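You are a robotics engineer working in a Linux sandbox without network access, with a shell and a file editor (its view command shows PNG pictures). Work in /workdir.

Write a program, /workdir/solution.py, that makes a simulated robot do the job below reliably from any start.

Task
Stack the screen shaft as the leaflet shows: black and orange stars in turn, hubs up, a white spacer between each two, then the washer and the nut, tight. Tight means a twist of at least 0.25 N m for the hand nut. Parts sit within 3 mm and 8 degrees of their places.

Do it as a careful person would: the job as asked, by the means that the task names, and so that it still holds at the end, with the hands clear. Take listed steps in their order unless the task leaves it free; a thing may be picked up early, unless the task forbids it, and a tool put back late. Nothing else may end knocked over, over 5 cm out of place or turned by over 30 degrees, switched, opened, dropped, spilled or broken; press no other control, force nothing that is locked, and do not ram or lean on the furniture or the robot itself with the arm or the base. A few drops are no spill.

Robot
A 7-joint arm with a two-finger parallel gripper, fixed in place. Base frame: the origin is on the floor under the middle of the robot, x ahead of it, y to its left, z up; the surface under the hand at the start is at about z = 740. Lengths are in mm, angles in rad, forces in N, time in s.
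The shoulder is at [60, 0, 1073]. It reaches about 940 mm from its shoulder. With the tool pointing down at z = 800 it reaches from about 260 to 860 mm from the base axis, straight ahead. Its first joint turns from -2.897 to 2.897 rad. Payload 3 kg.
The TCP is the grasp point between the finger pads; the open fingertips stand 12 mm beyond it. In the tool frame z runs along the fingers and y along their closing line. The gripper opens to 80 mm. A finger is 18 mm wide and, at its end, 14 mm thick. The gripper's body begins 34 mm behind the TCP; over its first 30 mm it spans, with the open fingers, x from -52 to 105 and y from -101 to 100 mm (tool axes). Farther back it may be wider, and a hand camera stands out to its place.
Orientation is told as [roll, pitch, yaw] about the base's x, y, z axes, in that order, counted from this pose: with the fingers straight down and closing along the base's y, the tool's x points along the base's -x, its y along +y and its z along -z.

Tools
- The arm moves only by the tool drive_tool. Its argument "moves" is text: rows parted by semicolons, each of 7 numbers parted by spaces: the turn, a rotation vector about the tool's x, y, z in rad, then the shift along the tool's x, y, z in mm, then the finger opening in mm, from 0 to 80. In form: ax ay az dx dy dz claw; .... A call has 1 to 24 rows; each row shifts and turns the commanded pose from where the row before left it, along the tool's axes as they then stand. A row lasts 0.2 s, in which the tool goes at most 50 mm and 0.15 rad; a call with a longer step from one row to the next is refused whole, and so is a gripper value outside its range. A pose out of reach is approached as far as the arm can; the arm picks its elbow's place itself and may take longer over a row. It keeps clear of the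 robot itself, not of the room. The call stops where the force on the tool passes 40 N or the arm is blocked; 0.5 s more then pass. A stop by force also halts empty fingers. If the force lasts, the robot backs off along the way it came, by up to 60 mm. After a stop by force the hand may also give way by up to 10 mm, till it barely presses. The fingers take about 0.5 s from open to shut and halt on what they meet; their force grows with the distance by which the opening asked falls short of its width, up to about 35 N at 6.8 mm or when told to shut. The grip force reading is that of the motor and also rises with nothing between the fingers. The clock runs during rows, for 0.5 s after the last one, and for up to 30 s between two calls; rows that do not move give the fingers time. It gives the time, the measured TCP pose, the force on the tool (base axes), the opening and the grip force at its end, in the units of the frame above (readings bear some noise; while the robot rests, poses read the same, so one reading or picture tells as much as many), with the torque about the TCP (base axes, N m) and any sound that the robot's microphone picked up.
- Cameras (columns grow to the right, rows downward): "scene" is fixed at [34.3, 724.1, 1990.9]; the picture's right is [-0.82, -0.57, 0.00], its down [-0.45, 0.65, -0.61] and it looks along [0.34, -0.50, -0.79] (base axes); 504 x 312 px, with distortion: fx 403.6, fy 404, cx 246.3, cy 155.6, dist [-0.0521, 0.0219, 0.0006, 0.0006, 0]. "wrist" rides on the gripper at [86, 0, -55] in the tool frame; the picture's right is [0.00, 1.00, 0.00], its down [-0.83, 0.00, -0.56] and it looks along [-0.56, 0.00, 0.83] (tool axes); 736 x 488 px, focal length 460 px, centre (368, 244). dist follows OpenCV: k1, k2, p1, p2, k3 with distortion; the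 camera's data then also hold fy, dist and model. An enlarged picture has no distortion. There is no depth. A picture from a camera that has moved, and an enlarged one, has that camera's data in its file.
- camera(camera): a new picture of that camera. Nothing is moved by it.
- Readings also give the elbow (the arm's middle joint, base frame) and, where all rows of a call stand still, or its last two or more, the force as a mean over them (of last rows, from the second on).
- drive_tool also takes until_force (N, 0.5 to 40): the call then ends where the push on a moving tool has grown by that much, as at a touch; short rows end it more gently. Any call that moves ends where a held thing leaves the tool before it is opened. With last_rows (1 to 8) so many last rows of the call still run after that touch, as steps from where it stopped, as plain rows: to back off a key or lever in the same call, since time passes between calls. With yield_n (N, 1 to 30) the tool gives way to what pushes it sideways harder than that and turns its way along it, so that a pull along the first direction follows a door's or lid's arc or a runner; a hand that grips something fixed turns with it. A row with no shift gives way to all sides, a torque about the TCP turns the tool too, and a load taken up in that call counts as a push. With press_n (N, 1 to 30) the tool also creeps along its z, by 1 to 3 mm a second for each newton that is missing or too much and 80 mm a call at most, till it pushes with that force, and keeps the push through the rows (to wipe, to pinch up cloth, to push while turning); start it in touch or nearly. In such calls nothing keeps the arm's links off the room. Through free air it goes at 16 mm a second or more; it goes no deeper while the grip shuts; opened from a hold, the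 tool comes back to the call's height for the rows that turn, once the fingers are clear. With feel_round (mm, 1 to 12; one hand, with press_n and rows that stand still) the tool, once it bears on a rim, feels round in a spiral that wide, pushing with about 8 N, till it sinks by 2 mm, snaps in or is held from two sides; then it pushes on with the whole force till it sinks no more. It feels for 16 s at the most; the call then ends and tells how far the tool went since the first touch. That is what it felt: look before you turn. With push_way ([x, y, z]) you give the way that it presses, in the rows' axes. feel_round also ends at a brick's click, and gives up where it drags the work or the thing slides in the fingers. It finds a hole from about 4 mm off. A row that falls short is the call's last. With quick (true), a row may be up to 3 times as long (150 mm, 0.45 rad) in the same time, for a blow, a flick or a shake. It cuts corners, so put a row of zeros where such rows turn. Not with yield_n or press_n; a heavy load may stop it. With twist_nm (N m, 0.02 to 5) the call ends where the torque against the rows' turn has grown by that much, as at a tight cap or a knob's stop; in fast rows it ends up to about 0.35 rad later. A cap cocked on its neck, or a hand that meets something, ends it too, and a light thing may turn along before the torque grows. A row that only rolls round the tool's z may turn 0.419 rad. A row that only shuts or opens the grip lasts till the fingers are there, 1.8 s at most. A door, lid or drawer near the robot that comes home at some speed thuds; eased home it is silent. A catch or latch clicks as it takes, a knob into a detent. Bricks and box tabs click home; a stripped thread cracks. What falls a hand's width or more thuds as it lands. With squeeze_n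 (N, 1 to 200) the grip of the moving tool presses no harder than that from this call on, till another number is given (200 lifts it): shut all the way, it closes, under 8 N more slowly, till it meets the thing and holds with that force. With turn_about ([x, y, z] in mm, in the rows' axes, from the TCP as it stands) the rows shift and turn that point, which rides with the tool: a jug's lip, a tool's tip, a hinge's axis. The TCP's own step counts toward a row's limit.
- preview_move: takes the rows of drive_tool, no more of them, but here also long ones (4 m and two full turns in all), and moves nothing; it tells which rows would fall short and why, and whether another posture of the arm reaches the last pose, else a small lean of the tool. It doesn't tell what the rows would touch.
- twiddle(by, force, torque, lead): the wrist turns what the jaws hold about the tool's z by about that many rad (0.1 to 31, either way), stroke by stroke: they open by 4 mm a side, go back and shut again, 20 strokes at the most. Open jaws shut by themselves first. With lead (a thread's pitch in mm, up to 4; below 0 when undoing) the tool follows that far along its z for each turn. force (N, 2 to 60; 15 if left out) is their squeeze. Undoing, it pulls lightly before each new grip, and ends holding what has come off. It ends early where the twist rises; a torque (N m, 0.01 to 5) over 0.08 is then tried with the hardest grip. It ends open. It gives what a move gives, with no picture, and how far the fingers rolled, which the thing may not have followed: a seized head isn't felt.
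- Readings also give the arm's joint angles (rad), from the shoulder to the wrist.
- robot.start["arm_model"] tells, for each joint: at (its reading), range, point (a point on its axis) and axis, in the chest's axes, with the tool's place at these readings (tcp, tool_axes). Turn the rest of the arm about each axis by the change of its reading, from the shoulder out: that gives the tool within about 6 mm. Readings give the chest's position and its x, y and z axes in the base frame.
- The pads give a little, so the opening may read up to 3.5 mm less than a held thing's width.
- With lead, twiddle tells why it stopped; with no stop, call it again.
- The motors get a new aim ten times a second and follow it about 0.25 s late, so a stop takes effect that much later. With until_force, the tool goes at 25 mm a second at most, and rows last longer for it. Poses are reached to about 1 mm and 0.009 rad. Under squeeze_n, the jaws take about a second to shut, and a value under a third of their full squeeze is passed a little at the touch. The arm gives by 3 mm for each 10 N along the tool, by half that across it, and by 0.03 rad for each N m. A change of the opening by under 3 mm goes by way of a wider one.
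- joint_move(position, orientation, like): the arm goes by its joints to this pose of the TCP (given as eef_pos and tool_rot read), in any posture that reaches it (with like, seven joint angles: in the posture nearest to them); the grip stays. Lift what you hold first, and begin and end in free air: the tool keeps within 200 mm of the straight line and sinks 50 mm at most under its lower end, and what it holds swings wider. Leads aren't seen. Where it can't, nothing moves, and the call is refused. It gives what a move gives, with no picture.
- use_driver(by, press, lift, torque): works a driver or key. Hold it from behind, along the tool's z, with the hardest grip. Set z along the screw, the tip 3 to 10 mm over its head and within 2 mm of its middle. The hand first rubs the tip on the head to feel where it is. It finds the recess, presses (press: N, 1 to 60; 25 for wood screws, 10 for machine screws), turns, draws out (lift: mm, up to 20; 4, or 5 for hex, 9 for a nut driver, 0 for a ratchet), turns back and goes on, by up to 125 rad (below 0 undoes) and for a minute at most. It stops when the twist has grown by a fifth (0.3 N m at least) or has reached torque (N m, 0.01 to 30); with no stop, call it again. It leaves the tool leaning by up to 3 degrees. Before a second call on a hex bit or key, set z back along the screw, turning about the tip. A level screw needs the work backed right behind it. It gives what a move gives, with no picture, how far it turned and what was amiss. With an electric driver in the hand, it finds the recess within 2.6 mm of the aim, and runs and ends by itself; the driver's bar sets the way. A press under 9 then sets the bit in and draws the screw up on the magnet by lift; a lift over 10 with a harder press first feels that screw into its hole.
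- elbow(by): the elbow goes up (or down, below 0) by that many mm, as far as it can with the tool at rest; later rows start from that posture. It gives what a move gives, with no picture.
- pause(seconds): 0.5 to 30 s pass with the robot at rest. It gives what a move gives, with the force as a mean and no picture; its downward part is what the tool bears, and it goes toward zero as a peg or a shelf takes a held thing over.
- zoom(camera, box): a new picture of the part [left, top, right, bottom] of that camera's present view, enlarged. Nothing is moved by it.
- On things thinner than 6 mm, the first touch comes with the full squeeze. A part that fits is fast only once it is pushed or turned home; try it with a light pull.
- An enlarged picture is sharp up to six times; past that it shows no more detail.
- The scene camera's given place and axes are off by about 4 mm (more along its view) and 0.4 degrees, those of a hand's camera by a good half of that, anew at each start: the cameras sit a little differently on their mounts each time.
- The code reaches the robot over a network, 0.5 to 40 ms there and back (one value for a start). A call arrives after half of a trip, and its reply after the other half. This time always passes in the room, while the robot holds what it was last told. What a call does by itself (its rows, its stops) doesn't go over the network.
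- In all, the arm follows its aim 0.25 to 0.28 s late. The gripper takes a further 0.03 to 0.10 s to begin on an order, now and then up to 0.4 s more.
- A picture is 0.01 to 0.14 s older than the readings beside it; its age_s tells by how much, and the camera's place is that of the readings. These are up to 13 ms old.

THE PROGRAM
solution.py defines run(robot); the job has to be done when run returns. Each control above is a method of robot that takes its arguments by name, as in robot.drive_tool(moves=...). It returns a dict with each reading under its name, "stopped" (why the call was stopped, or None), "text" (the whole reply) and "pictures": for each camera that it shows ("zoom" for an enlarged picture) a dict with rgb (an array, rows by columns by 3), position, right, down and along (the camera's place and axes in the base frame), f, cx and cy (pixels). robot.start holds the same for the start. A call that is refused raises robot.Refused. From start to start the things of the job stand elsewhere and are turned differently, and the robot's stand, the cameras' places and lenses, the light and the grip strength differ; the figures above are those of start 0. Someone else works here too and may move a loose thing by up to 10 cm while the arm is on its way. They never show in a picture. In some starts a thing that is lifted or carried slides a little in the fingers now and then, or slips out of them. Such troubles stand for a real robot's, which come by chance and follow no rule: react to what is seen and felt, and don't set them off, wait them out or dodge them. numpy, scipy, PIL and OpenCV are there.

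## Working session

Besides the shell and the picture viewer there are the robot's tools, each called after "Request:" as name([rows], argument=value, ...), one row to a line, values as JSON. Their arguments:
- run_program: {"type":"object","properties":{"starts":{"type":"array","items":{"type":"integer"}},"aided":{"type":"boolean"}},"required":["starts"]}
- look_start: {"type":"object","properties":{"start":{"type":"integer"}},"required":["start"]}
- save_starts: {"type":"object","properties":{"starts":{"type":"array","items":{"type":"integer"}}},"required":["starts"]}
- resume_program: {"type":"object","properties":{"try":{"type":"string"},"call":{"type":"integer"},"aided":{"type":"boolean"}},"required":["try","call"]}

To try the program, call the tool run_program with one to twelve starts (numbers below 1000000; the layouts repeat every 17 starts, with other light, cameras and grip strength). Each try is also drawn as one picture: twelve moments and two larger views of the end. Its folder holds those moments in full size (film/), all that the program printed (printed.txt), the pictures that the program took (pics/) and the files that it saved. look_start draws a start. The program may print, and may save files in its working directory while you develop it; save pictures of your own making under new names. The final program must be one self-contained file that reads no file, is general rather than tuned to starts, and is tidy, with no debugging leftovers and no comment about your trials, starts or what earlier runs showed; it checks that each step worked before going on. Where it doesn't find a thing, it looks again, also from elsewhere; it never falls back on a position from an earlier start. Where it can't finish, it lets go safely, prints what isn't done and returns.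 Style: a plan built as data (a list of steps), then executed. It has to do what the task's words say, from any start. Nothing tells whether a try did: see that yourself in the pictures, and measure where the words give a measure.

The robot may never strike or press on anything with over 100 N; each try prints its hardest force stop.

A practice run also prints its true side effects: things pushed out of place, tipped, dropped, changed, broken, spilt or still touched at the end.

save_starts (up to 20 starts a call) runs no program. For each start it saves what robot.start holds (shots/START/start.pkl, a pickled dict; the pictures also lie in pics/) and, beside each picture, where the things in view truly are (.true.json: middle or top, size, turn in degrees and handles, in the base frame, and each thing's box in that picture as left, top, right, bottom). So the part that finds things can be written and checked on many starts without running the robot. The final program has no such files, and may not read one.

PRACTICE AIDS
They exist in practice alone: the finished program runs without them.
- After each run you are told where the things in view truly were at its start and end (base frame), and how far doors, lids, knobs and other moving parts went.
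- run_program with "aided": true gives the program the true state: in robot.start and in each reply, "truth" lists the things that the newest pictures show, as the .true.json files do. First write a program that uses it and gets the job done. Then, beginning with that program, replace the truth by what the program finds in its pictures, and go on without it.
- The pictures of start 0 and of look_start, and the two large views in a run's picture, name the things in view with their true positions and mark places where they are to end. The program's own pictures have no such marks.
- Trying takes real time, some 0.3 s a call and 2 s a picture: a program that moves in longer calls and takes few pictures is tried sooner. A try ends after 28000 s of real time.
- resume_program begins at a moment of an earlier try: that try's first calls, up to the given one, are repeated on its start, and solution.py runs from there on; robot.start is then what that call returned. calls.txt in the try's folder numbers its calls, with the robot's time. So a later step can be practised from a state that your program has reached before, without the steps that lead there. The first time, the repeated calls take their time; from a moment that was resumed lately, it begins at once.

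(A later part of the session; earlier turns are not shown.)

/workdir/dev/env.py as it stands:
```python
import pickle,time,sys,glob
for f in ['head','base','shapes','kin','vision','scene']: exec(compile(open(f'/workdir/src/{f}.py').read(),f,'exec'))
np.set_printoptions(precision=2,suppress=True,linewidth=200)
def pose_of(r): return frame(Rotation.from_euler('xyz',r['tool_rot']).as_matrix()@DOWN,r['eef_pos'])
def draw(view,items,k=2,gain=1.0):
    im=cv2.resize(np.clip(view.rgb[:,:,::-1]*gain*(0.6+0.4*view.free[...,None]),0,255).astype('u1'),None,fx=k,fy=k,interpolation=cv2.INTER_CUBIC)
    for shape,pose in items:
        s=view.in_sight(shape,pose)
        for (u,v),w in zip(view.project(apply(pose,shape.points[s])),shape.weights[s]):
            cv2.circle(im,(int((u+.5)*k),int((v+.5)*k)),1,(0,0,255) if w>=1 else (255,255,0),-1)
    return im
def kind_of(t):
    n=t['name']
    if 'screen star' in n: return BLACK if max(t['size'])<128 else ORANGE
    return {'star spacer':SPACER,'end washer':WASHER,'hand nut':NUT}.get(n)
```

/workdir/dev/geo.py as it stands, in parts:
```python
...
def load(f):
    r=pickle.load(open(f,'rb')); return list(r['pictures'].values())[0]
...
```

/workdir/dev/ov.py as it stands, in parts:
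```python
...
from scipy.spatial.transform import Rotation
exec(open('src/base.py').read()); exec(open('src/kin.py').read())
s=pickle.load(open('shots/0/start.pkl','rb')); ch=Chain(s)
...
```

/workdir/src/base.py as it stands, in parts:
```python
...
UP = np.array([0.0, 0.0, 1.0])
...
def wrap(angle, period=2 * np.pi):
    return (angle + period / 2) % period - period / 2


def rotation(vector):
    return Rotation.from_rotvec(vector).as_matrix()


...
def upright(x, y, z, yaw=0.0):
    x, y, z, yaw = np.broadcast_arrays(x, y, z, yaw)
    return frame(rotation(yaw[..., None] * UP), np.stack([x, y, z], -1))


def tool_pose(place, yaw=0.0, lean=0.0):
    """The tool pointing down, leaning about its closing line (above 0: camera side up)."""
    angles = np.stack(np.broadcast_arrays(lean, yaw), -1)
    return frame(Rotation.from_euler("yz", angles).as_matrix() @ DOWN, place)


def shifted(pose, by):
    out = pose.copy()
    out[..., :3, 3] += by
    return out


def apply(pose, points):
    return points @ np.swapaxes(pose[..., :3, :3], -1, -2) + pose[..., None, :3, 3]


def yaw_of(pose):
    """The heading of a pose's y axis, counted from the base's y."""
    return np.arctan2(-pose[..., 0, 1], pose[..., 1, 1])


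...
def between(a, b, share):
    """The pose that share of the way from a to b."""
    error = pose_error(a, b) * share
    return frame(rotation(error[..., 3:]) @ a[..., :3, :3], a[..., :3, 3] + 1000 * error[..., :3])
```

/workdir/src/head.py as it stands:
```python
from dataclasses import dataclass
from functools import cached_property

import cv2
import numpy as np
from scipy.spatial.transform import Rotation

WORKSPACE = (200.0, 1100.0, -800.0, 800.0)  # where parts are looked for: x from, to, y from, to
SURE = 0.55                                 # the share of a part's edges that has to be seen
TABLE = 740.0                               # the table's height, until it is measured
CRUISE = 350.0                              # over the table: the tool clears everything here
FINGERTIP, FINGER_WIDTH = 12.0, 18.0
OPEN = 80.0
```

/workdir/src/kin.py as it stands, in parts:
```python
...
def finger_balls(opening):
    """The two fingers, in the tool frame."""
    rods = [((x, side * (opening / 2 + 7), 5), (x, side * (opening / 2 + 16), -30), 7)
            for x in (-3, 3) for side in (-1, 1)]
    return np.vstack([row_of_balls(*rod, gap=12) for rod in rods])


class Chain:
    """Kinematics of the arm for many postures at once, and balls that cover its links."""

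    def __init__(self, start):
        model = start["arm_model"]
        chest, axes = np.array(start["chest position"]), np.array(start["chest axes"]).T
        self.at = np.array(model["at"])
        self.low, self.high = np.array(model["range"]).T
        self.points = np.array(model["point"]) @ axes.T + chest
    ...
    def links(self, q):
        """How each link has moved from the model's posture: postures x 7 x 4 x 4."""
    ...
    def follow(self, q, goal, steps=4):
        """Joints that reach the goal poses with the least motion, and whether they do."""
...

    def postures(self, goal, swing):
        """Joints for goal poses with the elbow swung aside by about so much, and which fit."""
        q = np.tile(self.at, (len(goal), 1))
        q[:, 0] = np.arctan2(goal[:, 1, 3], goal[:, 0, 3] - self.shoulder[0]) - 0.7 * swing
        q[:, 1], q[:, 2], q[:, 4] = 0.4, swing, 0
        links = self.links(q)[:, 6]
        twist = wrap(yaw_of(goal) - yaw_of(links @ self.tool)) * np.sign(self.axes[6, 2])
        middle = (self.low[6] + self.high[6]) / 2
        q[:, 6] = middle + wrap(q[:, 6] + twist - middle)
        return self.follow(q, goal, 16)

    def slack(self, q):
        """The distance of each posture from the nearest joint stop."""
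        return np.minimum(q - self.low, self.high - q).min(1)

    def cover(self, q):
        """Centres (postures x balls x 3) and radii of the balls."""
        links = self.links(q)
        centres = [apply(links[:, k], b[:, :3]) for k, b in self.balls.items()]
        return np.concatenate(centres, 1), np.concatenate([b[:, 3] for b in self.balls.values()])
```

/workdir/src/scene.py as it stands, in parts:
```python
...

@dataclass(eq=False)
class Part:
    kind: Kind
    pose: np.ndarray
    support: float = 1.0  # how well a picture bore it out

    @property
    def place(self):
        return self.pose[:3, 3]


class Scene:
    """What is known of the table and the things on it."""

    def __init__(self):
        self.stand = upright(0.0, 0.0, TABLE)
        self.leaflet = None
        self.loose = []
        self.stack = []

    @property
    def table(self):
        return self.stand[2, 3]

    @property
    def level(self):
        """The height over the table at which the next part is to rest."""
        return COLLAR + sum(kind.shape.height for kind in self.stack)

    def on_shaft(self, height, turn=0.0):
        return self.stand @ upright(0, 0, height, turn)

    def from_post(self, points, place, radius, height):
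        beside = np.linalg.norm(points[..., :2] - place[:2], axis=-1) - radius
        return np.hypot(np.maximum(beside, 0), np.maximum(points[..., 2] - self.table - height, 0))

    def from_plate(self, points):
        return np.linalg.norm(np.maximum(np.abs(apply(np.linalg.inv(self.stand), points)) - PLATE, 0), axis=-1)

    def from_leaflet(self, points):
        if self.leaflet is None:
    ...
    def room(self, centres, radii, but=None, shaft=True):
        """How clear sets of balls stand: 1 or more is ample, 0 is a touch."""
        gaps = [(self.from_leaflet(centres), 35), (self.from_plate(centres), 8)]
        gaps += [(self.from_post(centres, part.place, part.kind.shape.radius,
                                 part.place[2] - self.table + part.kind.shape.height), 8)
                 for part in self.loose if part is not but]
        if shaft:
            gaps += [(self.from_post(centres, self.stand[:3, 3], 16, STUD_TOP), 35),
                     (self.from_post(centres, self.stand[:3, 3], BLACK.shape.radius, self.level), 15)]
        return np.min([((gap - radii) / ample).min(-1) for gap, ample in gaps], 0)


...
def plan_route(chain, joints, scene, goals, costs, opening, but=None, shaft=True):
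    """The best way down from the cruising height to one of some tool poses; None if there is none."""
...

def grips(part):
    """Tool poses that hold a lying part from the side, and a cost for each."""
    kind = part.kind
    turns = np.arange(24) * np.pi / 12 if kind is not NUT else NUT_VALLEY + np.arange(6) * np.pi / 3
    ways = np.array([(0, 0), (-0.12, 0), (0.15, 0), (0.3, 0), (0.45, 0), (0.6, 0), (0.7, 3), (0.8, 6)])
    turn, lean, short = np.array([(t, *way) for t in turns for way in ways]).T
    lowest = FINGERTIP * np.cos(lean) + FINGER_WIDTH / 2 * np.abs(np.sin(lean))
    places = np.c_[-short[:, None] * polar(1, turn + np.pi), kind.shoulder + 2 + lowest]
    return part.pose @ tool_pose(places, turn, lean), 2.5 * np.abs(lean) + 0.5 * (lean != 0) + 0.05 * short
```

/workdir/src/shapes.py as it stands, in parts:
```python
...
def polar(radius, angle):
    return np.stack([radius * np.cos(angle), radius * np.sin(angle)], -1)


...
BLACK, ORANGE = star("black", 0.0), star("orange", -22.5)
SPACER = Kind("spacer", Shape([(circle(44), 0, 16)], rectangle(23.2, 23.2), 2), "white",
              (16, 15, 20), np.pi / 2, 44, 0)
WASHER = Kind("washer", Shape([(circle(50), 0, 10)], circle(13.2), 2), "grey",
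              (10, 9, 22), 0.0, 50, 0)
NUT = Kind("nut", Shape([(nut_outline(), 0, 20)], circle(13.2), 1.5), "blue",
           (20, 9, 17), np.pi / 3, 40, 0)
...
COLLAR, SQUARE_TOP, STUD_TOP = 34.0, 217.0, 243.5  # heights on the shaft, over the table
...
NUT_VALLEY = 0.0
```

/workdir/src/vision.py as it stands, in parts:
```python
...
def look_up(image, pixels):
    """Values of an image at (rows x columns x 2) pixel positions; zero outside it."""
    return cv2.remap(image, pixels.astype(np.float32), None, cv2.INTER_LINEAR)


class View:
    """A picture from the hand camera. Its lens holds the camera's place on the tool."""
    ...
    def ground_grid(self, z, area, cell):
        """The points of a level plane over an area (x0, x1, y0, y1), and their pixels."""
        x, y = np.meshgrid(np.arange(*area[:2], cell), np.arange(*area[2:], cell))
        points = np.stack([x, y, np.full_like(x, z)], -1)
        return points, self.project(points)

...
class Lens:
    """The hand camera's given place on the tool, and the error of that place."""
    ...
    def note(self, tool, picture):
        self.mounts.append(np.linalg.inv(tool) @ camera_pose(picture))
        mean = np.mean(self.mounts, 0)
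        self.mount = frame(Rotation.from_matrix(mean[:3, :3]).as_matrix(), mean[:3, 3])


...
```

```bash
cd /workdir; cat >> dev/env.py <<'E'
import json
ST=[(590,-50),(590,0),(590,-100),(640,-50),(690,0),(590,50),(590,-100),(640,-100),(640,-50),(640,-50),(690,0),(690,50),(590,100),(640,0),(640,0),(690,50),(590,0)]
LF=[(816,-10,0),(788,-88,-2),(818,-57,1),(871,-62,1),(923,-18,-1),(825,49,0),(820,-56,-1),(837,-187,-8),(842,0,-1),(872,-43,-1.6),(916,-3,0),(894,-55,-8),(822,92,-1.5),(855,-97,4),(860,-25,0),(873,-38,-8),(759,-117,2)]
def true_scene(s):
    st=pickle.load(open(f'/workdir/shots/{s}/start.pkl','rb')); sc=Scene()
    T=json.load(open(f'/workdir/shots/{s}/pics/000_scene.true.json'))['things']
    sc.loose=[Part(kind_of(t),upright(*t['centre'][:2],740,np.radians(t['yaw']))) for t in T if kind_of(t)]
    sc.stand=upright(*ST[s],740); sc.leaflet=upright(*LF[s][:2],740,np.radians(LF[s][2]))
    return st,sc
E
cat > dev/t_plan.py <<'E'
exec(open('/workdir/dev/env.py').read())
for s in range(17):
    st,sc=true_scene(s); ch=Chain(st)
    for p in sc.loose:
      if p.kind is WASHER:
        for stack in ([BLACK],[BLACK,SPACER]*4+[BLACK]):
            sc.stack=stack
            if len(stack)>1: sc.loose=[p]
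            g,c=grips(p)
            print(s,len(stack),p.place[:2]-ST[s],end='')
            r=plan_route(ch,ch.at,sc,g,c*0.1,p.kind.width+20,p)
            if r is None: print('  NONE')
E
python dev/t_plan.py
```

```text
0 1 [131. -18.]   plan room 0.86 slack 0.56 swing -0.90 cost 1.18 yaw 0.21 lean 0.45 q [ 0.22  0.89 -0.65  0.74  0.3   2.03 -0.46]
0 9 [131. -18.]   plan room 0.32 slack 0.61 swing -0.90 cost 3.35 yaw 0.73 lean 0.45 q [ 0.46  0.75 -0.79  1.1   0.14  1.73 -0.97]
1 1 [145.  66.]   plan room 0.89 slack 0.80 swing -0.90 cost 0.99 yaw -0.33 lean -0.12 q [ 0.8   0.45 -0.84  1.6   0.32  1.13  0.24]
1 9 [145.  66.]   plan room 0.37 slack 0.72 swing 0.00 cost 2.83 yaw -0.07 lean 0.30 q [ 0.1   0.69 -0.03  0.97  0.06  1.78  0.15]
2 1 [122.  44.]   plan room 1.11 slack 0.66 swing -0.45 cost 0.45 yaw -0.19 lean 0.45 q [ 0.06  0.79 -0.33  0.83  0.24  2.    0.01]
2 9 [122.  44.]   plan room 0.34 slack 0.77 swing 0.00 cost 2.96 yaw 1.12 lean 0.60 q [ 0.2   0.53 -0.18  1.31 -0.43  1.61 -1.03]
3 1 [171.  82.]   plan room 0.94 slack 0.68 swing -0.45 cost 0.59 yaw -0.23 lean -0.12 q [ 0.3   0.63 -0.38  1.18  0.2   1.25  0.18]
3 9 [171.  82.]   plan room 0.49 slack 0.56 swing -0.90 cost 2.51 yaw -0.23 lean 0.00 q [ 0.36  0.81 -0.61  0.91  0.43  1.52  0.11]
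4 1 [167.  11.]  NONE
4 9 [167.  11.]  NONE
5 1 [90. 42.]   plan room 0.57 slack 0.65 swing 0.00 cost 2.08 yaw 0.00 lean 0.60 q [0.11 0.8  0.03 0.79 0.07 2.15 0.15]
5 9 [90. 42.]  NONE
6 1 [136.  28.]   plan room 0.91 slack 0.44 swing 0.00 cost 0.71 yaw 0.16 lean 0.45 q [-0.06  0.93 -0.04  0.54 -0.09  2.1  -0.27]
6 9 [136.  28.]   plan room 0.54 slack 0.64 swing -0.45 cost 2.33 yaw -0.63 lean 0.45 q [-0.05  0.8  -0.27  0.8   0.37  1.97  0.43]
7 1 [119.  -8.]   plan room 0.40 slack 0.55 swing -0.90 cost 3.00 yaw 0.63 lean 0.30 q [ 0.25  0.86 -0.72  0.85  0.29  1.76 -0.92]
7 9 [119.  -8.]  NONE
8 1 [127.  65.]   plan room 0.75 slack 0.64 swing -0.90 cost 1.53 yaw -0.09 lean 0.15 q [ 0.36  0.74 -0.6   1.01  0.39  1.64 -0.06]
8 9 [127.  65.]  NONE
9 1 [117.   7.]   plan room 0.52 slack 0.59 swing -0.90 cost 2.54 yaw 0.65 lean 0.30 q [ 0.34  0.81 -0.67  0.92  0.25  1.74 -0.84]
9 9 [117.   7.]  NONE
10 1 [162.  28.]  NONE
10 9 [162.  28.]  NONE
11 1 [105.  42.]  NONE
11 9 [105.  42.]  NONE
12 1 [136.  76.]   plan room 0.97 slack 0.65 swing -0.45 cost 0.57 yaw 0.35 lean 0.30 q [ 0.42  0.79 -0.32  0.82  0.18  1.85 -0.16]
12 9 [136.  76.]   plan room 0.55 slack 0.62 swing -0.90 cost 2.40 yaw -0.17 lean 0.30 q [ 0.51  0.79 -0.56  0.89  0.46  1.83  0.27]
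13 1 [159.  90.]   plan room 0.87 slack 0.48 swing -0.45 cost 1.12 yaw 3.05 lean 0.60 q [ 0.66  0.41 -0.59  1.76  0.17  0.45 -3.  ]
13 9 [159.  90.]   plan room 0.30 slack 0.62 swing -0.90 cost 3.34 yaw -0.61 lean -0.12 q [ 0.59  0.7  -0.69  1.18  0.36  1.31  0.57]
14 1 [120.  49.]   plan room 0.63 slack 0.65 swing -0.45 cost 1.94 yaw 0.84 lean 0.30 q [ 0.33  0.75 -0.38  0.92  0.04  1.71 -0.81]
14 9 [120.  49.]   plan room 0.25 slack 0.64 swing 0.00 cost 3.38 yaw 1.36 lean 0.60 q [ 0.3   0.69 -0.11  1.05 -0.47  1.65 -1.14]
15 1 [98. 86.]   plan room 0.72 slack 0.57 swing 0.00 cost 1.44 yaw 1.36 lean 0.30 q [ 0.31  0.88 -0.12  0.68 -0.18  1.71 -1.15]
15 9 [98. 86.]   plan room 0.56 slack 0.39 swing 0.00 cost 2.25 yaw 1.62 lean 0.80 q [ 0.51  0.93 -0.27  0.74 -0.55  1.72 -1.32]
16 1 [99. 64.]   plan room 0.45 slack 0.86 swing 0.00 cost 2.47 yaw 0.14 lean 0.30 q [ 0.15  0.47 -0.05  1.32  0.01  1.65 -0.05]
16 9 [99. 64.]  NONE
```

```bash
cd /workdir; cat > dev/t_opt.py <<'E'
exec(open('/workdir/dev/env.py').read())
rng=np.random.default_rng(0)
for s in map(int,sys.argv[1:]):
    st,sc=true_scene(s); ch=Chain(st); sc.stack=[]
    p=[p for p in sc.loose if p.kind is WASHER][0]
    def ev(X):
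        yaw,lean,swing,off=X.T
        lowest=12*np.cos(lean)+9*np.abs(np.sin(lean))
        g=tool_pose(p.place+np.c_[-off[:,None]*polar(1,yaw+np.pi),2+lowest],yaw,lean)
        q,ok=ch.postures(g,swing); c,r=ch.cover(q)
        sh=(np.minimum(sc.from_post(c,sc.stand[:3,3],15,217),sc.from_post(c,sc.stand[:3,3],6,243.5))-r); lf=sc.from_leaflet(c)-r; tb=(c[...,2]-r-740).min(1)
        v=np.min([sh.min(1),lf.min(1),tb*8],0); v[~ok|(ch.slack(q)<0.08)]=-999
        return v,sh.min(1),lf.min(1),tb,q,sh.argmin(1),lf.argmin(1)
    lo=np.array([-np.pi,-0.15,-1.8,-5]); hi=np.array([np.pi,1.0,1.8,5])
    X=rng.uniform(lo,hi,(6000,4)); v=ev(X)[0]
    seeds=[]
    for i in np.argsort(-v):
        if all(abs(wrap(X[i,0]-x[0]))>0.7 for x in seeds): seeds.append(X[i])
        if len(seeds)==3: break
    for x in seeds:
        for k in (0.1,0.05,0.02):
            Y=np.clip(x+k*(hi-lo)*rng.uniform(-1,1,(400,4)),lo-[9,0,0,0],hi+[9,0,0,0]); Y[0]=x; o=ev(Y); i=o[0].argmax(); x=Y[i]
        print(s,x,'shaft %.0f leaf %.0f table %.0f'%(o[1][i],o[2][i],o[3][i]),o[4][i],o[5][i],o[6][i])
print({k:len(b) for k,b in ch.balls.items()})
E
python dev/t_opt.py 4 10 11 7 16 9 5
```

```text
4 [ 2.2   0.88 -1.49  4.06] shaft 22 leaf 22 table 6 [ 0.79  1.56 -1.06  1.26  0.4   0.47 -1.86] 82 56
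4 [-2.11  0.95 -0.23 -1.08] shaft 8 leaf 8 table 2 [-0.31  1.22  0.33  1.15  0.98  0.72  1.13] 44 64
4 [-1.12 -0.15 -1.68 -4.55] shaft 1 leaf 1 table 39 [ 0.36  1.37 -0.66  0.85  0.6   1.02  1.01] 33 64
10 [ 2.39  0.5  -1.73  1.15] shaft 23 leaf 24 table 31 [ 0.61  1.31 -0.75  1.25  0.55  0.52 -2.4 ] 83 84
10 [-0.84 -0.15 -1.63 -5.  ] shaft 10 leaf 10 table 39 [ 0.42  1.31 -0.65  0.98  0.63  0.93  0.7 ] 35 65
10 [-2.04  0.96 -0.02 -0.66] shaft 3 leaf 2 table 1 [-0.35  1.24  0.42  1.15  0.86  0.74  1.13] 49 65
11 [ 1.63  0.84 -0.98  1.59] shaft 35 leaf 35 table 9 [ 0.71  1.44 -0.81  0.95  0.03  1.19 -1.23] 91 56
11 [ 1.51  0.54 -0.34  4.29] shaft 35 leaf 35 table 28 [ 0.45  1.23 -0.36  1.01 -0.19  1.13 -1.13] 91 56
11 [-1.98 -0.15 -1.59 -5.  ] shaft 19 leaf 33 table 39 [ 0.57  1.25 -0.68  1.11  0.61  1.07  1.91] 44 91
7 [ 0.28  0.43 -1.75  0.24] shaft 24 leaf 24 table 34 [ 0.16  1.38 -0.65  0.74  0.46  1.54 -0.53] 119 56
7 [ 0.48  0.28 -1.29 -1.43] shaft 22 leaf 22 table 42 [ 0.3   1.21 -0.67  1.16  0.52  1.19 -0.81] 119 56
7 [-2.38 -0.15 -1.52 -3.54] shaft 12 leaf 13 table 39 [ 0.36  1.14 -0.67  1.33  0.61  0.99  1.99] 48 91
16 [-0.14  0.12 -1.42 -4.63] shaft 30 leaf 30 table 45 [ 0.68  0.93 -0.65  1.73  0.75  0.87 -0.2 ] 43 112
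16 [ 2.    0.92 -1.74  2.3 ] shaft 26 leaf 26 table 3 [ 1.27  1.39 -1.03  1.89  0.32  0.48 -1.56] 90 82
16 [ 3.02  0.26 -0.83  1.86] shaft 14 leaf 15 table 43 [ 0.56  0.79 -0.38  1.98  0.75  0.23 -3.42] 50 117
9 [ 0.81  0.34 -1.77 -3.56] shaft 35 leaf 35 table 39 [ 0.45  1.19 -0.69  1.24  0.44  1.15 -1.  ] 119 56
9 [-1.28  0.68  0.04 -2.91] shaft 19 leaf 19 table 20 [-0.33  1.15  0.2   1.12  0.42  1.27  0.86] 40 64
9 [ 0.54  0.54 -0.97  1.14] shaft 35 leaf 35 table 29 [ 0.21  1.43 -0.57  0.62  0.29  1.63 -0.61] 119 56
5 [1.5  0.82 0.57 4.08] shaft 46 leaf 46 table 11 [ 0.23  0.94  0.14  1.52 -0.9   1.28 -0.62] 91 56
5 [ 1.46  0.82 -0.03 -0.05] shaft 45 leaf 45 table 11 [ 0.51  0.95 -0.22  1.53 -0.6   1.16 -0.74] 91 56
5 [-0.72  0.78  1.02  4.46] shaft 37 leaf 36 table 13 [-0.45  1.24  0.68  1.21 -0.14  1.45  0.82] 40 82
{2: 12, 3: 12, 4: 24, 5: 8, 6: 69}
```

```bash
cd /workdir; python - <<'E'
s=open('src/kin.py').read()
old=s[s.index('    def postures'):s.index('    def slack')]
new='''    def postures(self, goal, swings):
        """Joints that reach goal poses: the goal's number, the elbow's swing and the joints."""
        q = np.tile(self.at, (len(goal), 1))
        q[:, 0] = np.arctan2(goal[:, 1, 3], goal[:, 0, 3] - self.shoulder[0])
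        q[:, 1], q[:, 2], q[:, 4] = 0.4, 0, 0
        twist = yaw_of(goal) - yaw_of(self.links(q)[:, 6] @ self.tool)
        middle = (self.low[6] + self.high[6]) / 2
        q[:, 6] = middle + wrap(q[:, 6] + twist * np.sign(self.axes[6, 2]) - middle)
        q, fits = self.follow(q, goal, 14)
        number, q = np.flatnonzero(fits), q[fits]
        found = [(number, np.zeros(len(q)), q)]
        for side in (-1, 1):
            swung = q
            for k in range(1, swings + 1):
                swung, fits = self.follow(swung + side * ELBOW_STEP, goal[number], 4)
                found.append((number[fits], np.full(fits.sum(), k), swung[fits]))
        return [np.concatenate(column) for column in zip(*found)]

'''
s=s.replace(old,new)
s=s.replace("class Chain:","ELBOW_STEP = np.array([-0.2, 0, 0.35, 0, -0.1, 0, 0])\n\n\nclass Chain:")
open('src/kin.py','w').write(s)
s=open('src/scene.py').read()
old=s[s.index('@dataclass\nclass Route'):s.index('def grips')]
new='''@dataclass
class Route:
    """A straight way down to a pose, the arm's posture at its top, and how clear it is."""
    top: np.ndarray
    joints: np.ndarray
    end: np.ndarray
    room: float
    cost: float


class Planner:
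    """Finds ways down on which the whole arm keeps clear of the things in a scene."""

    def __init__(self, chain, scene, opening, but=None, shaft=True):
        self.chain, self.scene, self.fingers = chain, scene, finger_balls(opening)
        self.ignored = dict(but=but, shaft=shaft)

    def room(self, q, poses):
        centres, radii = self.chain.cover(q)
        fingers = apply(poses, self.fingers[:, :3]), self.fingers[:, 3]
        return np.min([(centres[..., 2] - radii - self.scene.table).min(1) / 6,
                       self.scene.room(centres, radii, **self.ignored),
                       self.scene.room(*fingers, **self.ignored)], 0)

    def trace(self, q, starts, ends, shares):
        """Follow straight ways. Returns the last joints, the least room and the least slack."""
        room, slack = np.full(len(q), np.inf), np.full(len(q), np.inf)
        for share in shares:
            poses = between(starts, ends, share)
            q, fits = self.chain.follow(q, poses, 4)
            room = np.minimum(room, self.room(q, poses))
            slack = np.minimum(slack, np.where(fits, self.chain.slack(q), 0))
        return q, room, slack

    @staticmethod
    def risk(room, slack):
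        risk = 6 * np.maximum(0, 1 - room) + 4 * np.maximum(0, 0.35 - slack)
        return np.where((room > LEAST_ROOM) & (slack > 0.06), risk, np.inf)

    def route(self, goals, costs, swings=7):
        """The best way from the cruising height to one of some tool poses; None if there is none."""
        number, swing, q = self.chain.postures(goals, swings)
        if not len(q):
            return None
        costs = np.asarray(costs)[number] + 0.12 * swing + 0.05 * np.abs(q[:, 6] - self.chain.at[6])
        at_end = costs + self.risk(self.room(q, goals[number]), self.chain.slack(q))
        few = np.argsort(at_end)[:300]
        ends = goals[number[few]]
        tops = shifted(ends, np.outer(np.maximum(self.scene.table + CRUISE - ends[:, 2, 3], 0), UP))
        q0=q[few] #DBG
        q, room, slack = self.trace(q[few], ends, tops, np.linspace(0, 1, 11) ** 1.4)
        costs = costs[few] + self.risk(room, slack)
        k = costs.argmin()
        self.dbg='room %.2f slack %.2f swing %d cost %.2f yaw %.2f lean %.2f q %s'%(room[k],slack[k],swing[few][k],costs[k],yaw_of(ends[k]),np.arcsin(ends[k,2,0]),q0[k].round(2))  #DBG
        return Route(tops[k], q[k], ends[k], room[k], costs[k]) if np.isfinite(costs[k]) else None

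    def grip(self, part):
        """The best way to a grip on a lying part: a plain one if that is good, else a leaning one."""
        route = self.route(*grips(part, GRIP_LEANS[:1]), swings=2)
        return route if route and route.cost < 0.8 else self.route(*grips(part, GRIP_LEANS))


'''
s=s.replace(old,new)
old=s[s.index('def grips'):]
new='''def grips(part, leans):
    """Tool poses that hold a lying part from the side, and a cost for each."""
    kind = part.kind
    turns = np.arange(36) * np.pi / 18 if kind is not NUT else NUT_VALLEY + np.arange(6) * np.pi / 3
    turn, lean, short = np.array([(t, *way) for t in turns for way in leans]).T
    lowest = FINGERTIP * np.cos(lean) + FINGER_WIDTH / 2 * np.abs(np.sin(lean))
    places = np.c_[short[:, None] * polar(1, turn), kind.shoulder + 2 + lowest]
    return part.pose @ tool_pose(places, turn, lean), 1.5 * np.abs(lean) + 0.4 * (lean != 0) + 0.05 * short
'''
s=s.replace(old,new)
s=s.replace('''self.from_post(centres, self.stand[:3, 3], 16, STUD_TOP), 35),''','''self.from_post(centres, self.stand[:3, 3], 6, STUD_TOP), 30),
                     (self.from_post(centres, self.stand[:3, 3], 15, SQUARE_TOP), 30),''').replace("(self.from_leaflet(centres), 35)","(self.from_leaflet(centres), 30)")
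open('src/scene.py','w').write(s)
E
cat >> src/head.py <<'E'
LEAST_ROOM = 0.25
GRIP_LEANS = ((0, 0), (-0.13, 0), (0.15, 0), (0.3, 0), (0.45, 0), (0.6, 0), (0.72, 3), (0.85, 4), (0.8, 8))
E
cat > dev/t_plan.py <<'E'
exec(open('/workdir/dev/env.py').read())
FULL=[BLACK,SPACER]*4+[BLACK]
for s in map(int,sys.argv[1:]):
    st,sc=true_scene(s); ch=Chain(st)
    for p in sc.loose:
        out=[]
        for stack in (FULL[:8] if p.kind is not SPACER else FULL[:7],[]):
            sc.stack=stack; t=time.time()
            pl=Planner(ch,sc,p.kind.width+16,p); pl.dbg='unreachable'; r=pl.grip(p)
            out.append(pl.dbg+' %.1fs'%(time.time()-t))
            if r and r.room>0.8: break
        if len(out)>1 or r.cost>1.7 or (p.kind is NUT and r.cost>0.8): print(s,p.kind.name,p.place[:2]-ST[s],'\n     '.join(out))
E
python dev/t_plan.py 0 1 2 3 4 5 6 7 > /tmp/a.txt & python dev/t_plan.py 8 9 10 11 12 13 14 15 16 > /tmp/b.txt; wait; cat /tmp/a.txt /tmp/b.txt | cut -c1-175
```

```text
0 washer [131. -18.] room 0.40 slack 0.60 swing 0 cost 4.90 yaw 0.65 lean 0.60 q [ 0.07  1.13 -0.11  1.09 -0.25  1.42 -0.55] 4.1s
     room 1.01 slack 0.63 swing 0 cost 1.11 yaw -0.40 lean 0.45 q [-0.14  1.08  0.01  1.15  0.11  1.35  0.22] 4.9s
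1 spacer [ 139. -102.] room 0.64 slack 0.32 swing 7 cost 3.83 yaw -0.12 lean 0.15 q [-0.93  1.41  1.16  1.41 -1.26  1.33  0.5 ] 4.6s
     room 0.70 slack 0.43 swing 6 cost 3.23 yaw -0.12 lean 0.15 q [-0.87  1.3   1.03  1.42 -1.1   1.24  0.47] 5.0s
1 washer [145.  66.] room 0.81 slack 0.39 swing 7 cost 1.99 yaw -0.42 lean 0.00 q [ 0.93  1.34 -1.1   1.55  1.3   1.12 -0.08] 5.1s
1 nut [208. 364.] room 3.24 slack 0.46 swing 0 cost 0.98 yaw -2.67 lean 0.30 q [ 0.48  1.23 -0.04  1.01  0.06  0.6  -3.19] 1.8s
2 washer [122.  44.] room 0.75 slack 0.16 swing 7 cost 3.78 yaw -2.46 lean -0.13 q [ 0.79  1.33 -1.1   1.58  1.17  1.15  1.84] 4.1s
     room 1.05 slack 0.77 swing 4 cost 0.49 yaw -0.37 lean 0.00 q [ 0.49  0.96 -0.63  1.7   0.78  0.75 -0.17] 3.0s
3 spacer [128. -33.] room 0.34 slack 0.44 swing 0 cost 5.28 yaw -1.24 lean 0.60 q [-0.31  1.22  0.13  0.95  0.38  1.34  0.84] 2.7s
     room 0.78 slack 0.25 swing 6 cost 3.35 yaw 0.86 lean 0.30 q [ 0.58  1.48 -1.15  1.15  1.    1.31 -1.27] 3.8s
3 spacer [ 166. -148.] room 1.10 slack 0.35 swing 4 cost 1.86 yaw -2.53 lean 0.60 q [ 0.01  1.12 -0.46  1.32  1.4   0.8   1.34] 3.8s
3 spacer [ 224. -292.] room 0.92 slack 0.19 swing 3 cost 2.98 yaw 3.05 lean 0.60 q [-0.66  1.54  0.59  0.67 -0.49  0.47 -3.46] 1.7s
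3 nut [162. 410.] room 3.64 slack 0.48 swing 0 cost 0.99 yaw -2.91 lean 0.30 q [ 0.48  1.24 -0.03  0.98 -0.07  0.63 -2.85] 0.7s
4 spacer [145. -89.] room 0.58 slack 0.41 swing 0 cost 3.61 yaw -1.88 lean 0.45 q [-0.32  1.21  0.21  1.02  0.32  0.92  1.45] 3.2s
     room 0.86 slack 0.36 swing 0 cost 2.16 yaw -2.06 lean 0.60 q [-0.39  1.17  0.3   1.16  0.47  0.76  1.44] 4.2s
4 spacer [ 175. -189.] room 1.04 slack 0.41 swing 6 cost 2.18 yaw 2.86 lean 0.60 q [-0.64  1.31  0.56  1.13 -1.25  0.36 -2.39] 1.3s
4 washer [167.  11.] room -1.57 slack 0.00 swing 0 cost inf yaw -0.03 lean 0.00 q [ 0.    1.4   0.04  0.6  -0.04  1.14  0.06] 2.7s
     room 0.66 slack 0.25 swing 7 cost 4.57 yaw 2.41 lean 0.45 q [ 0.68  1.48 -1.02  1.17  1.01  0.69 -2.64] 2.4s
5 spacer [115. -29.] room 0.51 slack 0.71 swing 0 cost 4.58 yaw -1.10 lean 0.72 q [-0.24  1.02  0.15  1.35  0.47  1.26  0.71] 3.4s
     room 1.02 slack 0.82 swing 0 cost 1.11 yaw -0.93 lean 0.45 q [-0.13  0.91  0.1   1.5   0.3   1.05  0.68] 3.8s
5 washer [90. 42.] room -2.00 slack 0.36 swing 0 cost inf yaw -1.57 lean 0.00 q [ 0.15  0.74  0.    1.87 -0.    0.53  1.72] 4.6s
     room 0.69 slack 0.65 swing 0 cost 3.15 yaw 0.00 lean 0.60 q [0.11 1.08 0.02 1.16 0.06 1.5  0.11] 4.4s
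5 nut [156. 398.] room 2.24 slack 0.51 swing 0 cost 0.99 yaw -2.86 lean 0.30 q [ 0.62  1.22 -0.05  1.03 -0.08  0.61 -2.75] 1.0s
6 spacer [ 212. -267.] room 1.69 slack 0.33 swing 1 cost 1.91 yaw -2.55 lean 0.72 q [-0.59  1.33  0.07  0.83  0.82  0.85  1.44] 1.6s
6 washer [136.  28.] room 0.63 slack 0.66 swing 0 cost 3.32 yaw -0.63 lean 0.45 q [-0.19  1.07  0.05  1.17  0.16  1.31  0.39] 3.8s
     room 1.05 slack 0.65 swing 5 cost 0.60 yaw -0.63 lean 0.00 q [ 0.56  1.08 -0.79  1.61  0.96  0.88  0.01] 3.7s
7 washer [119.  -8.] room -2.00 slack 0.26 swing 0 cost inf yaw -1.99 lean 0.00 q [-0.12  0.94 -0.04  1.48  0.05  0.72  1.81] 3.9s
     room 0.72 slack 0.48 swing 3 cost 2.91 yaw 0.45 lean 0.30 q [ 0.31  1.24 -0.71  1.11  0.55  1.25 -0.78] 3.6s
8 washer [127.  65.] room 0.54 slack 0.53 swing 4 cost 3.91 yaw -0.35 lean 0.15 q [ 0.51  1.19 -0.75  1.26  0.85  1.15 -0.02] 4.1s
     room 1.03 slack 0.70 swing 3 cost 0.38 yaw -0.35 lean 0.00 q [ 0.42  1.03 -0.5   1.46  0.6   0.81  0.06] 3.7s
8 nut [163. 364.] room 2.13 slack 0.55 swing 0 cost 0.99 yaw 2.98 lean 0.30 q [ 0.46  1.18 -0.07  1.09 -0.18  0.63 -2.41] 1.4s
9 spacer [ 222. -279.] room 1.01 slack 0.21 swing 4 cost 2.85 yaw 3.07 lean 0.72 q [-0.73  1.47  0.6   0.91 -0.52  0.23 -3.44] 2.0s
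9 spacer [ 187. -386.] room 1.38 slack 0.26 swing 0 cost 2.13 yaw 2.48 lean 0.72 q [-0.46  1.47 -0.13  0.76 -0.13  0.21 -2.8 ] 1.9s
9 washer [117.   7.] room 0.30 slack 0.48 swing 0 cost 6.28 yaw 1.17 lean 0.80 q [ 0.22  1.25 -0.17  0.94 -0.51  1.43 -0.85] 5.0s
     room 1.03 slack 0.57 swing 3 cost 1.27 yaw 0.82 lean 0.30 q [ 0.43  1.16 -0.65  1.27  0.43  1.09 -1.01] 4.8s
10 spacer [157. -54.] room -1.03 slack 0.00 swing 0 cost inf yaw -1.01 lean 0.00 q [-0.06  1.29 -0.01  0.79  0.01  1.05  0.94] 4.2s
     room -1.03 slack 0.00 swing 0 cost inf yaw -1.01 lean 0.00 q [-0.06  1.29 -0.01  0.79  0.01  1.05  0.94] 4.1s
10 washer [162.  28.] room -1.62 slack 0.00 swing 0 cost inf yaw -1.41 lean 0.00 q [ 0.04  1.33 -0.01  0.72  0.01  1.08  1.45] 2.8s
     room 0.88 slack 0.30 swing 7 cost 3.01 yaw 2.60 lean 0.45 q [ 0.71  1.43 -0.96  1.24  1.08  0.61 -2.91] 2.9s
11 spacer [108. -40.] room -2.00 slack 0.31 swing 0 cost inf yaw -1.75 lean 0.00 q [ 0.    1.03  0.02  1.29 -0.02  0.82  1.77] 2.8s
     room 0.50 slack 0.40 swing 2 cost 4.31 yaw -1.22 lean 0.45 q [-0.38  1.27  0.55  0.99 -0.14  1.17  1.15] 3.3s
11 washer [105.  42.] room -2.00 slack 0.68 swing 0 cost inf yaw -1.19 lean 0.00 q [ 0.11  1.04  0.02  1.27 -0.02  0.83  1.32] 4.2s
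     room 0.86 slack 0.24 swing 6 cost 2.67 yaw 1.08 lean 0.15 q [ 0.74  1.48 -1.14  1.07  1.12  1.27 -1.3 ] 3.4s
11 nut [ 38. 431.] room 3.38 slack 0.44 swing 0 cost 1.00 yaw 3.11 lean 0.30 q [ 0.69  1.28 -0.07  0.88 -0.18  0.75 -2.31] 1.0s
13 spacer [ 215. -347.] room 0.83 slack 0.20 swing 2 cost 3.95 yaw -2.74 lean 0.80 q [-0.47  1.5  -0.06  0.58  1.03  0.76  1.61] 1.5s
13 washer [159.  90.] room 0.82 slack 0.49 swing 5 cost 2.27 yaw -0.09 lean -0.13 q [ 0.71  1.24 -0.81  1.34  1.01  0.86 -0.24] 2.7s
14 spacer [148. -95.] room 0.74 slack 0.55 swing 0 cost 3.59 yaw -2.13 lean 0.80 q [-0.57  1.05  0.41  1.48  0.76  0.65  1.13] 3.4s
     room 0.66 slack 0.40 swing 4 cost 3.16 yaw -0.38 lean 0.15 q [-0.61  1.33  0.85  1.05 -0.86  1.25  0.56] 3.3s
14 washer [120.  49.] room 0.39 slack 0.69 swing 0 cost 4.81 yaw 1.27 lean 0.45 q [ 0.21  1.04 -0.07  1.26 -0.38  1.08 -0.88] 3.8s
     room 1.00 slack 0.36 swing 7 cost 0.87 yaw -0.30 lean 0.00 q [ 0.83  1.37 -1.09  1.43  1.27  1.14 -0.18] 4.2s
15 spacer [101. -78.] room -1.73 slack 0.72 swing 0 cost inf yaw -1.20 lean 0.00 q [-0.02  1.01 -0.02  1.34  0.03  0.8   1.15] 4.2s
     room 0.49 slack 0.69 swing 5 cost 4.63 yaw -3.12 lean 0.30 q [-0.51  1.03  0.51  1.56 -0.88  0.45 -2.68] 4.3s
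15 washer [98. 86.] room 0.72 slack 0.13 swing 6 cost 3.95 yaw -2.04 lean -0.13 q [ 0.81  1.49 -1.16  1.09  1.17  1.28  1.87] 3.0s
     room 1.13 slack 0.50 swing 4 cost 0.50 yaw 0.05 lean 0.00 q [ 0.68  1.23 -0.75  1.23  0.87  1.01 -0.24] 3.8s
15 nut [191. 276.] room -0.83 slack -0.58 swing 0 cost inf yaw -2.27 lean 0.72 q [ 0.27  1.6   0.29  0.46  0.31  0.52 -4.06] 0.3s
     room -0.83 slack -0.58 swing 0 cost inf yaw -2.27 lean 0.72 q [ 0.27  1.6   0.29  0.46  0.31  0.52 -4.06] 0.4s
16 washer [99. 64.] room -1.80 slack 0.29 swing 0 cost inf yaw -1.69 lean 0.00 q [ 0.14  0.75 -0.04  1.85  0.05  0.54  1.76] 3.6s
     room 0.93 slack 0.82 swing 4 cost 0.91 yaw -0.12 lean 0.00 q [ 0.71  0.91 -0.64  1.8   0.81  0.71 -0.26] 4.3s
```

```bash
cd /workdir; cat > dev/t_opt.py <<'E'
exec(open('/workdir/dev/env.py').read())
rng=np.random.default_rng(0)
for s,xy in ((10,(847,-54)),(11,(798,10)),(15,(791,-28)),(4,(857,11))):
  for rollmax in (0,0.15):
    st,sc=true_scene(s); ch=Chain(st); sc.stack=[]
    p=min(sc.loose,key=lambda p:np.linalg.norm(p.place[:2]-xy))
    def ev(X):
        yaw,lean,off,roll=X.T
        lowest=12*np.cos(lean)+9*np.abs(np.sin(lean))+35*abs(roll)
        g=tool_pose(p.place+np.c_[off[:,None]*polar(1,yaw),2+lowest],yaw,lean)
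        g[:,:3,:3]=rotation(np.c_[polar(1,yaw),0*yaw]*roll[:,None])@g[:,:3,:3]
        n,sw,q=ch.postures(g,10); c,r=ch.cover(q)
        sh=(np.minimum(sc.from_post(c,sc.stand[:3,3],15,217),sc.from_post(c,sc.stand[:3,3],6,243.5))-r); lf=sc.from_leaflet(c)-r; tb=(c[...,2]-r-740).min(1)
        v=np.min([sh.min(1),lf.min(1),tb*8],0); v[(ch.slack(q)<0.08)]=-999
        return v,sh.min(1),lf.min(1),tb,q,sh.argmin(1),lf.argmin(1),X[n],sw
    lo=np.array([-np.pi,-0.15,-5,-rollmax]); hi=np.array([np.pi,1.1,5,rollmax])
    X=rng.uniform(lo,hi,(1500,4)); o=ev(X); v=o[0]; X=o[7]
    seeds=[]
    for i in np.argsort(-v):
        if all(abs(wrap(X[i,0]-x[0]))>0.7 for x in seeds): seeds.append(X[i])
        if len(seeds)==3: break
    for x in seeds:
        for k in (0.08,0.03):
            Y=np.clip(x+k*(hi-lo)*rng.uniform(-1,1,(150,4)),lo-[9,0,0,0],hi+[9,0,0,0]); Y[0]=x; o=ev(Y); i=o[0].argmax(); x=o[7][i]
        print(s,x,'shaft %.0f leaf %.0f table %.0f'%(o[1][i],o[2][i],o[3][i]),o[4][i],o[5][i],o[6][i],o[8][i])
E
python dev/t_opt.py
```

```text
10 [-2.31  0.87  4.58  0.  ] shaft 32 leaf 32 table 7 [-0.38  1.14  0.33  1.29  1.03  0.55  1.16] 46 65 1.0
10 [1.98 0.93 4.78 0.  ] shaft 5 leaf 5 table 3 [ 0.73  1.61 -1.12  1.2   0.37  0.64 -1.69] 49 57 6.0
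10 [-3.05  0.59 -3.11  0.  ] shaft 6 leaf 52 table 25 [-0.62  1.28  0.66  1.32 -1.3   0.29 -2.59] 48 120 10.0
10 [-2.34  0.85  4.08 -0.04] shaft 31 leaf 31 table 8 [-0.36  1.13  0.3   1.28  1.02  0.57  1.24] 46 92 1.0
10 [-3.13  0.57  4.43 -0.08] shaft 9 leaf 57 table 27 [-0.66  1.27  0.7   1.36 -1.3   0.32 -2.51] 48 120 10.0
10 [ 1.85  0.92  4.12 -0.14] shaft 8 leaf 8 table 4 [ 0.73  1.62 -1.14  1.19  0.4   0.67 -1.52] 49 57 6.0
11 [-0.96  0.47 -4.75  0.  ] shaft 22 leaf 22 table 32 [-0.43  1.61  1.2   0.63 -0.86  1.54  1.07] 42 64 5.0
11 [-1.8   0.84 -1.07  0.  ] shaft 17 leaf 17 table 9 [-0.89  1.62  1.19  1.31 -0.6   0.84  1.7 ] 83 64 7.0
11 [1.14 0.54 4.23 0.  ] shaft 6 leaf 12 table 29 [ 0.47  1.63 -1.2   0.59  0.78  1.52 -1.16] 91 56 5.0
11 [-0.87  0.51  4.59  0.11] shaft 27 leaf 27 table 30 [-0.27  1.53  0.66  0.45 -0.24  1.53  0.78] 118 64 2.0
11 [-1.73  0.81  3.94  0.11] shaft 24 leaf 24 table 12 [-0.91  1.58  1.16  1.36 -0.59  0.79  1.59] 83 64 7.0
11 [-3.01  0.33 -2.07 -0.11] shaft 15 leaf 54 table 35 [-0.89  1.56  1.23  1.48 -1.58  0.89 -2.65] 51 119 10.0
15 [-0.59  0.36 -0.29  0.  ] shaft 22 leaf 22 table 38 [-0.4   1.58  1.15  0.57 -0.98  1.61  0.7 ] 42 64 5.0
15 [-2.15  0.75  3.86  0.  ] shaft 22 leaf 22 table 16 [-0.93  1.38  0.96  1.58 -0.49  0.42  1.97] 83 64 8.0
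15 [3.16 0.23 3.93 0.  ] shaft 23 leaf 29 table 43 [-0.89  1.48  1.18  1.49 -1.57  1.   -2.54] 47 119 9.0
15 [-0.36  0.31  4.55  0.13] shaft 30 leaf 31 table 34 [-0.51  1.62  1.32  0.72 -1.14  1.57  0.5 ] 47 113 6.0
15 [ 3.06  0.27 -1.66 -0.07] shaft 30 leaf 30 table 39 [-0.88  1.43  1.12  1.49 -1.51  0.88 -2.44] 51 119 9.0
15 [-2.05  0.71  4.94  0.13] shaft 27 leaf 27 table 19 [-0.95  1.4   0.99  1.58 -0.64  0.42  1.93] 83 64 9.0
4 [2.42 0.49 3.65 0.  ] shaft 28 leaf 31 table 31 [ 0.78  1.64 -1.23  1.19  1.3   0.77 -2.71] 82 83 9.0
4 [-0.85 -0.15 -3.27  0.  ] shaft 11 leaf 12 table 39 [ 0.56  1.63 -1.3   0.88  1.36  1.2   0.56] 34 64 7.0
4 [-2.11  0.95  4.41  0.  ] shaft 11 leaf 11 table 2 [-0.32  1.21  0.33  1.16  0.98  0.72  1.12] 44 64 1.0
4 [ 2.58  0.63 -1.96  0.13] shaft 32 leaf 36 table 23 [ 0.81  1.64 -1.19  1.23  1.17  0.59 -2.83] 48 83 10.0
4 [ 2.17  0.41  0.6  -0.11] shaft 23 leaf 23 table 33 [ 0.73  1.58 -1.18  1.15  1.23  0.81 -2.44] 82 83 8.0
4 [-0.38 -0.15 -3.63 -0.15] shaft 20 leaf 34 table 36 [ 0.57  1.64 -1.33  0.86  1.3   1.21  0.13] 34 64 7.0
```

```bash
cd /workdir; cat > dev/t3.py <<'E'
exec(open('/workdir/dev/env.py').read())
st,sc=true_scene(10); ch=Chain(st); p=min(sc.loose,key=lambda p:np.linalg.norm(p.place[:2]-(847,-54)))
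yaw,lean=-2.31,0.85
g=tool_pose(p.place+np.r_[4*polar(1,yaw),2+12*np.cos(lean)+9*np.sin(lean)],yaw,lean)[None]
n,sw,q=ch.postures(g,3); print(q)
pl=Planner(ch,sc,60,p)
for h in (0,20,50,80,120,160,200,250,300,340):
    G=shifted(g[n],h*UP); q,ok=ch.follow(q,G,5); c,r=ch.cover(q)
    print(h,pl.room(q,G),ch.slack(q),(sc.from_post(c,sc.stand[:3,3],15,217)-r).min(1),(sc.from_leaflet(c)-r).min(1)[0],q[0])
E
python dev/t3.py
```

```text
[[-0.49  1.17  0.49  1.31  0.79  0.47  1.28]
 [-0.37  1.13  0.32  1.29  1.    0.55  1.19]
 [-0.23  1.11  0.11  1.27  1.22  0.65  1.13]
 [-0.08  1.11 -0.12  1.26  1.42  0.76  1.1 ]
 [-0.58  1.22  0.61  1.33  0.58  0.42  1.37]
 [-0.64  1.27  0.71  1.35  0.4   0.38  1.47]
 [-0.7   1.31  0.78  1.36  0.22  0.36  1.57]]
0 [-0.85 -0.85 -0.85 -0.85 -0.85 -0.85 -0.85] [0.55 0.6  0.62 0.62 0.51 0.46 0.42] [25.11 28.92 30.28 28.15 18.71 12.17  7.87] 31.300231394579093 [-0.49  1.17  0.49  1.31  0.79  0.47  1.28]
20 [0.46 0.46 0.46 0.46 0.46 0.46 0.29] [0.6  0.64 0.67 0.66 0.56 0.51 0.46] [25.25 28.61 29.85 28.72 21.21 14.21  8.74] 41.22301016171691 [-0.49  1.13  0.49  1.34  0.79  0.48  1.29]
50 [1.01 1.08 1.08 1.08 0.93 0.73 0.57] [0.67 0.71 0.73 0.73 0.62 0.56 0.46] [30.33 32.26 32.51 32.39 27.98 24.1  19.39] 56.10717831242502 [-0.5   1.06  0.49  1.39  0.79  0.49  1.32]
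80 [1.09 1.09 1.09 1.09 1.09 1.09 0.91] [0.72 0.78 0.8  0.79 0.63 0.53 0.43] [32.67 32.67 32.67 32.67 32.67 32.67 32.67] 70.99134646312875 [-0.5   0.99  0.48  1.43  0.79  0.51  1.36]
120 [1.09 1.09 1.09 1.09 1.09 1.09 1.09] [0.67 0.75 0.81 0.85 0.58 0.48 0.39] [32.67 32.67 32.67 32.67 32.67 32.67 32.67] 90.83690399740486 [-0.51  0.91  0.48  1.46  0.78  0.54  1.41]
160 [1.09 1.09 1.09 1.09 1.09 1.09 1.09] [0.62 0.7  0.75 0.79 0.53 0.44 0.35] [32.68 32.68 32.68 32.68 32.68 32.68 32.68] 110.68246153167763 [-0.51  0.83  0.47  1.49  0.77  0.58  1.46]
200 [1.29 1.29 1.29 1.29 1.29 1.29 1.29] [0.56 0.64 0.69 0.73 0.48 0.4  0.31] [38.64 38.64 38.64 38.64 38.64 38.64 38.64] 130.52801906594965 [-0.51  0.76  0.46  1.5   0.76  0.62  1.51]
250 [1.94 1.94 1.94 1.94 1.94 1.94 1.94] [0.49 0.56 0.61 0.65 0.42 0.34 0.25] [71.02 71.02 71.02 71.02 71.02 71.02 71.02] 155.3349659837972 [-0.5   0.69  0.45  1.49  0.74  0.68  1.59]
300 [3.18 3.18 3.18 3.18 3.18 3.18 3.18] [0.42 0.48 0.53 0.57 0.35 0.28 0.2 ] [114.74 114.74 114.74 114.74 114.74 114.74 114.74] 180.1419129016423 [-0.5   0.63  0.43  1.46  0.71  0.74  1.66]
340 [4.36 4.36 4.36 4.36 4.36 4.36 4.36] [0.35 0.41 0.46 0.5  0.29 0.23 0.16] [152.21 152.21 152.21 152.21 152.21 152.21 152.21] 199.9874704359102 [-0.5   0.59  0.42  1.43  0.68  0.8   1.72]
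```

```bash
cd /workdir; cat > dev/t4.py <<'E'
exec(open('/workdir/dev/env.py').read())
ims=[]
for s in (9,10,11,12,15,16):
    d=pickle.load(open(f'runs/009_start{s}/survey.pkl','rb')); lens=Lens()
    for l in d['log']: lens.note(pose_of(l['last']),l['pic'])
    views=[View(l['pic'],lens,80) for l in d['log']]
    acc=0;w=0
    for v in views[:3]:
        pts,px=v.ground_grid(740,(150,1150,-800,800),2.5); f=look_up(v.free,px)[...,None]
        acc=acc+look_up(v.rgb,px)*f; w=w+f
    im=(acc/np.maximum(w,1e-3)).astype('u1')[:,:,::-1].copy(); im[::40,::4]=255; im[::4,20::40]=255; ims.append(im)
cv2.imwrite('dev/v1.png',np.vstack([np.hstack(ims[:3]),np.hstack(ims[3:])]))
E
python dev/t4.py
```

```text
(no output)
```

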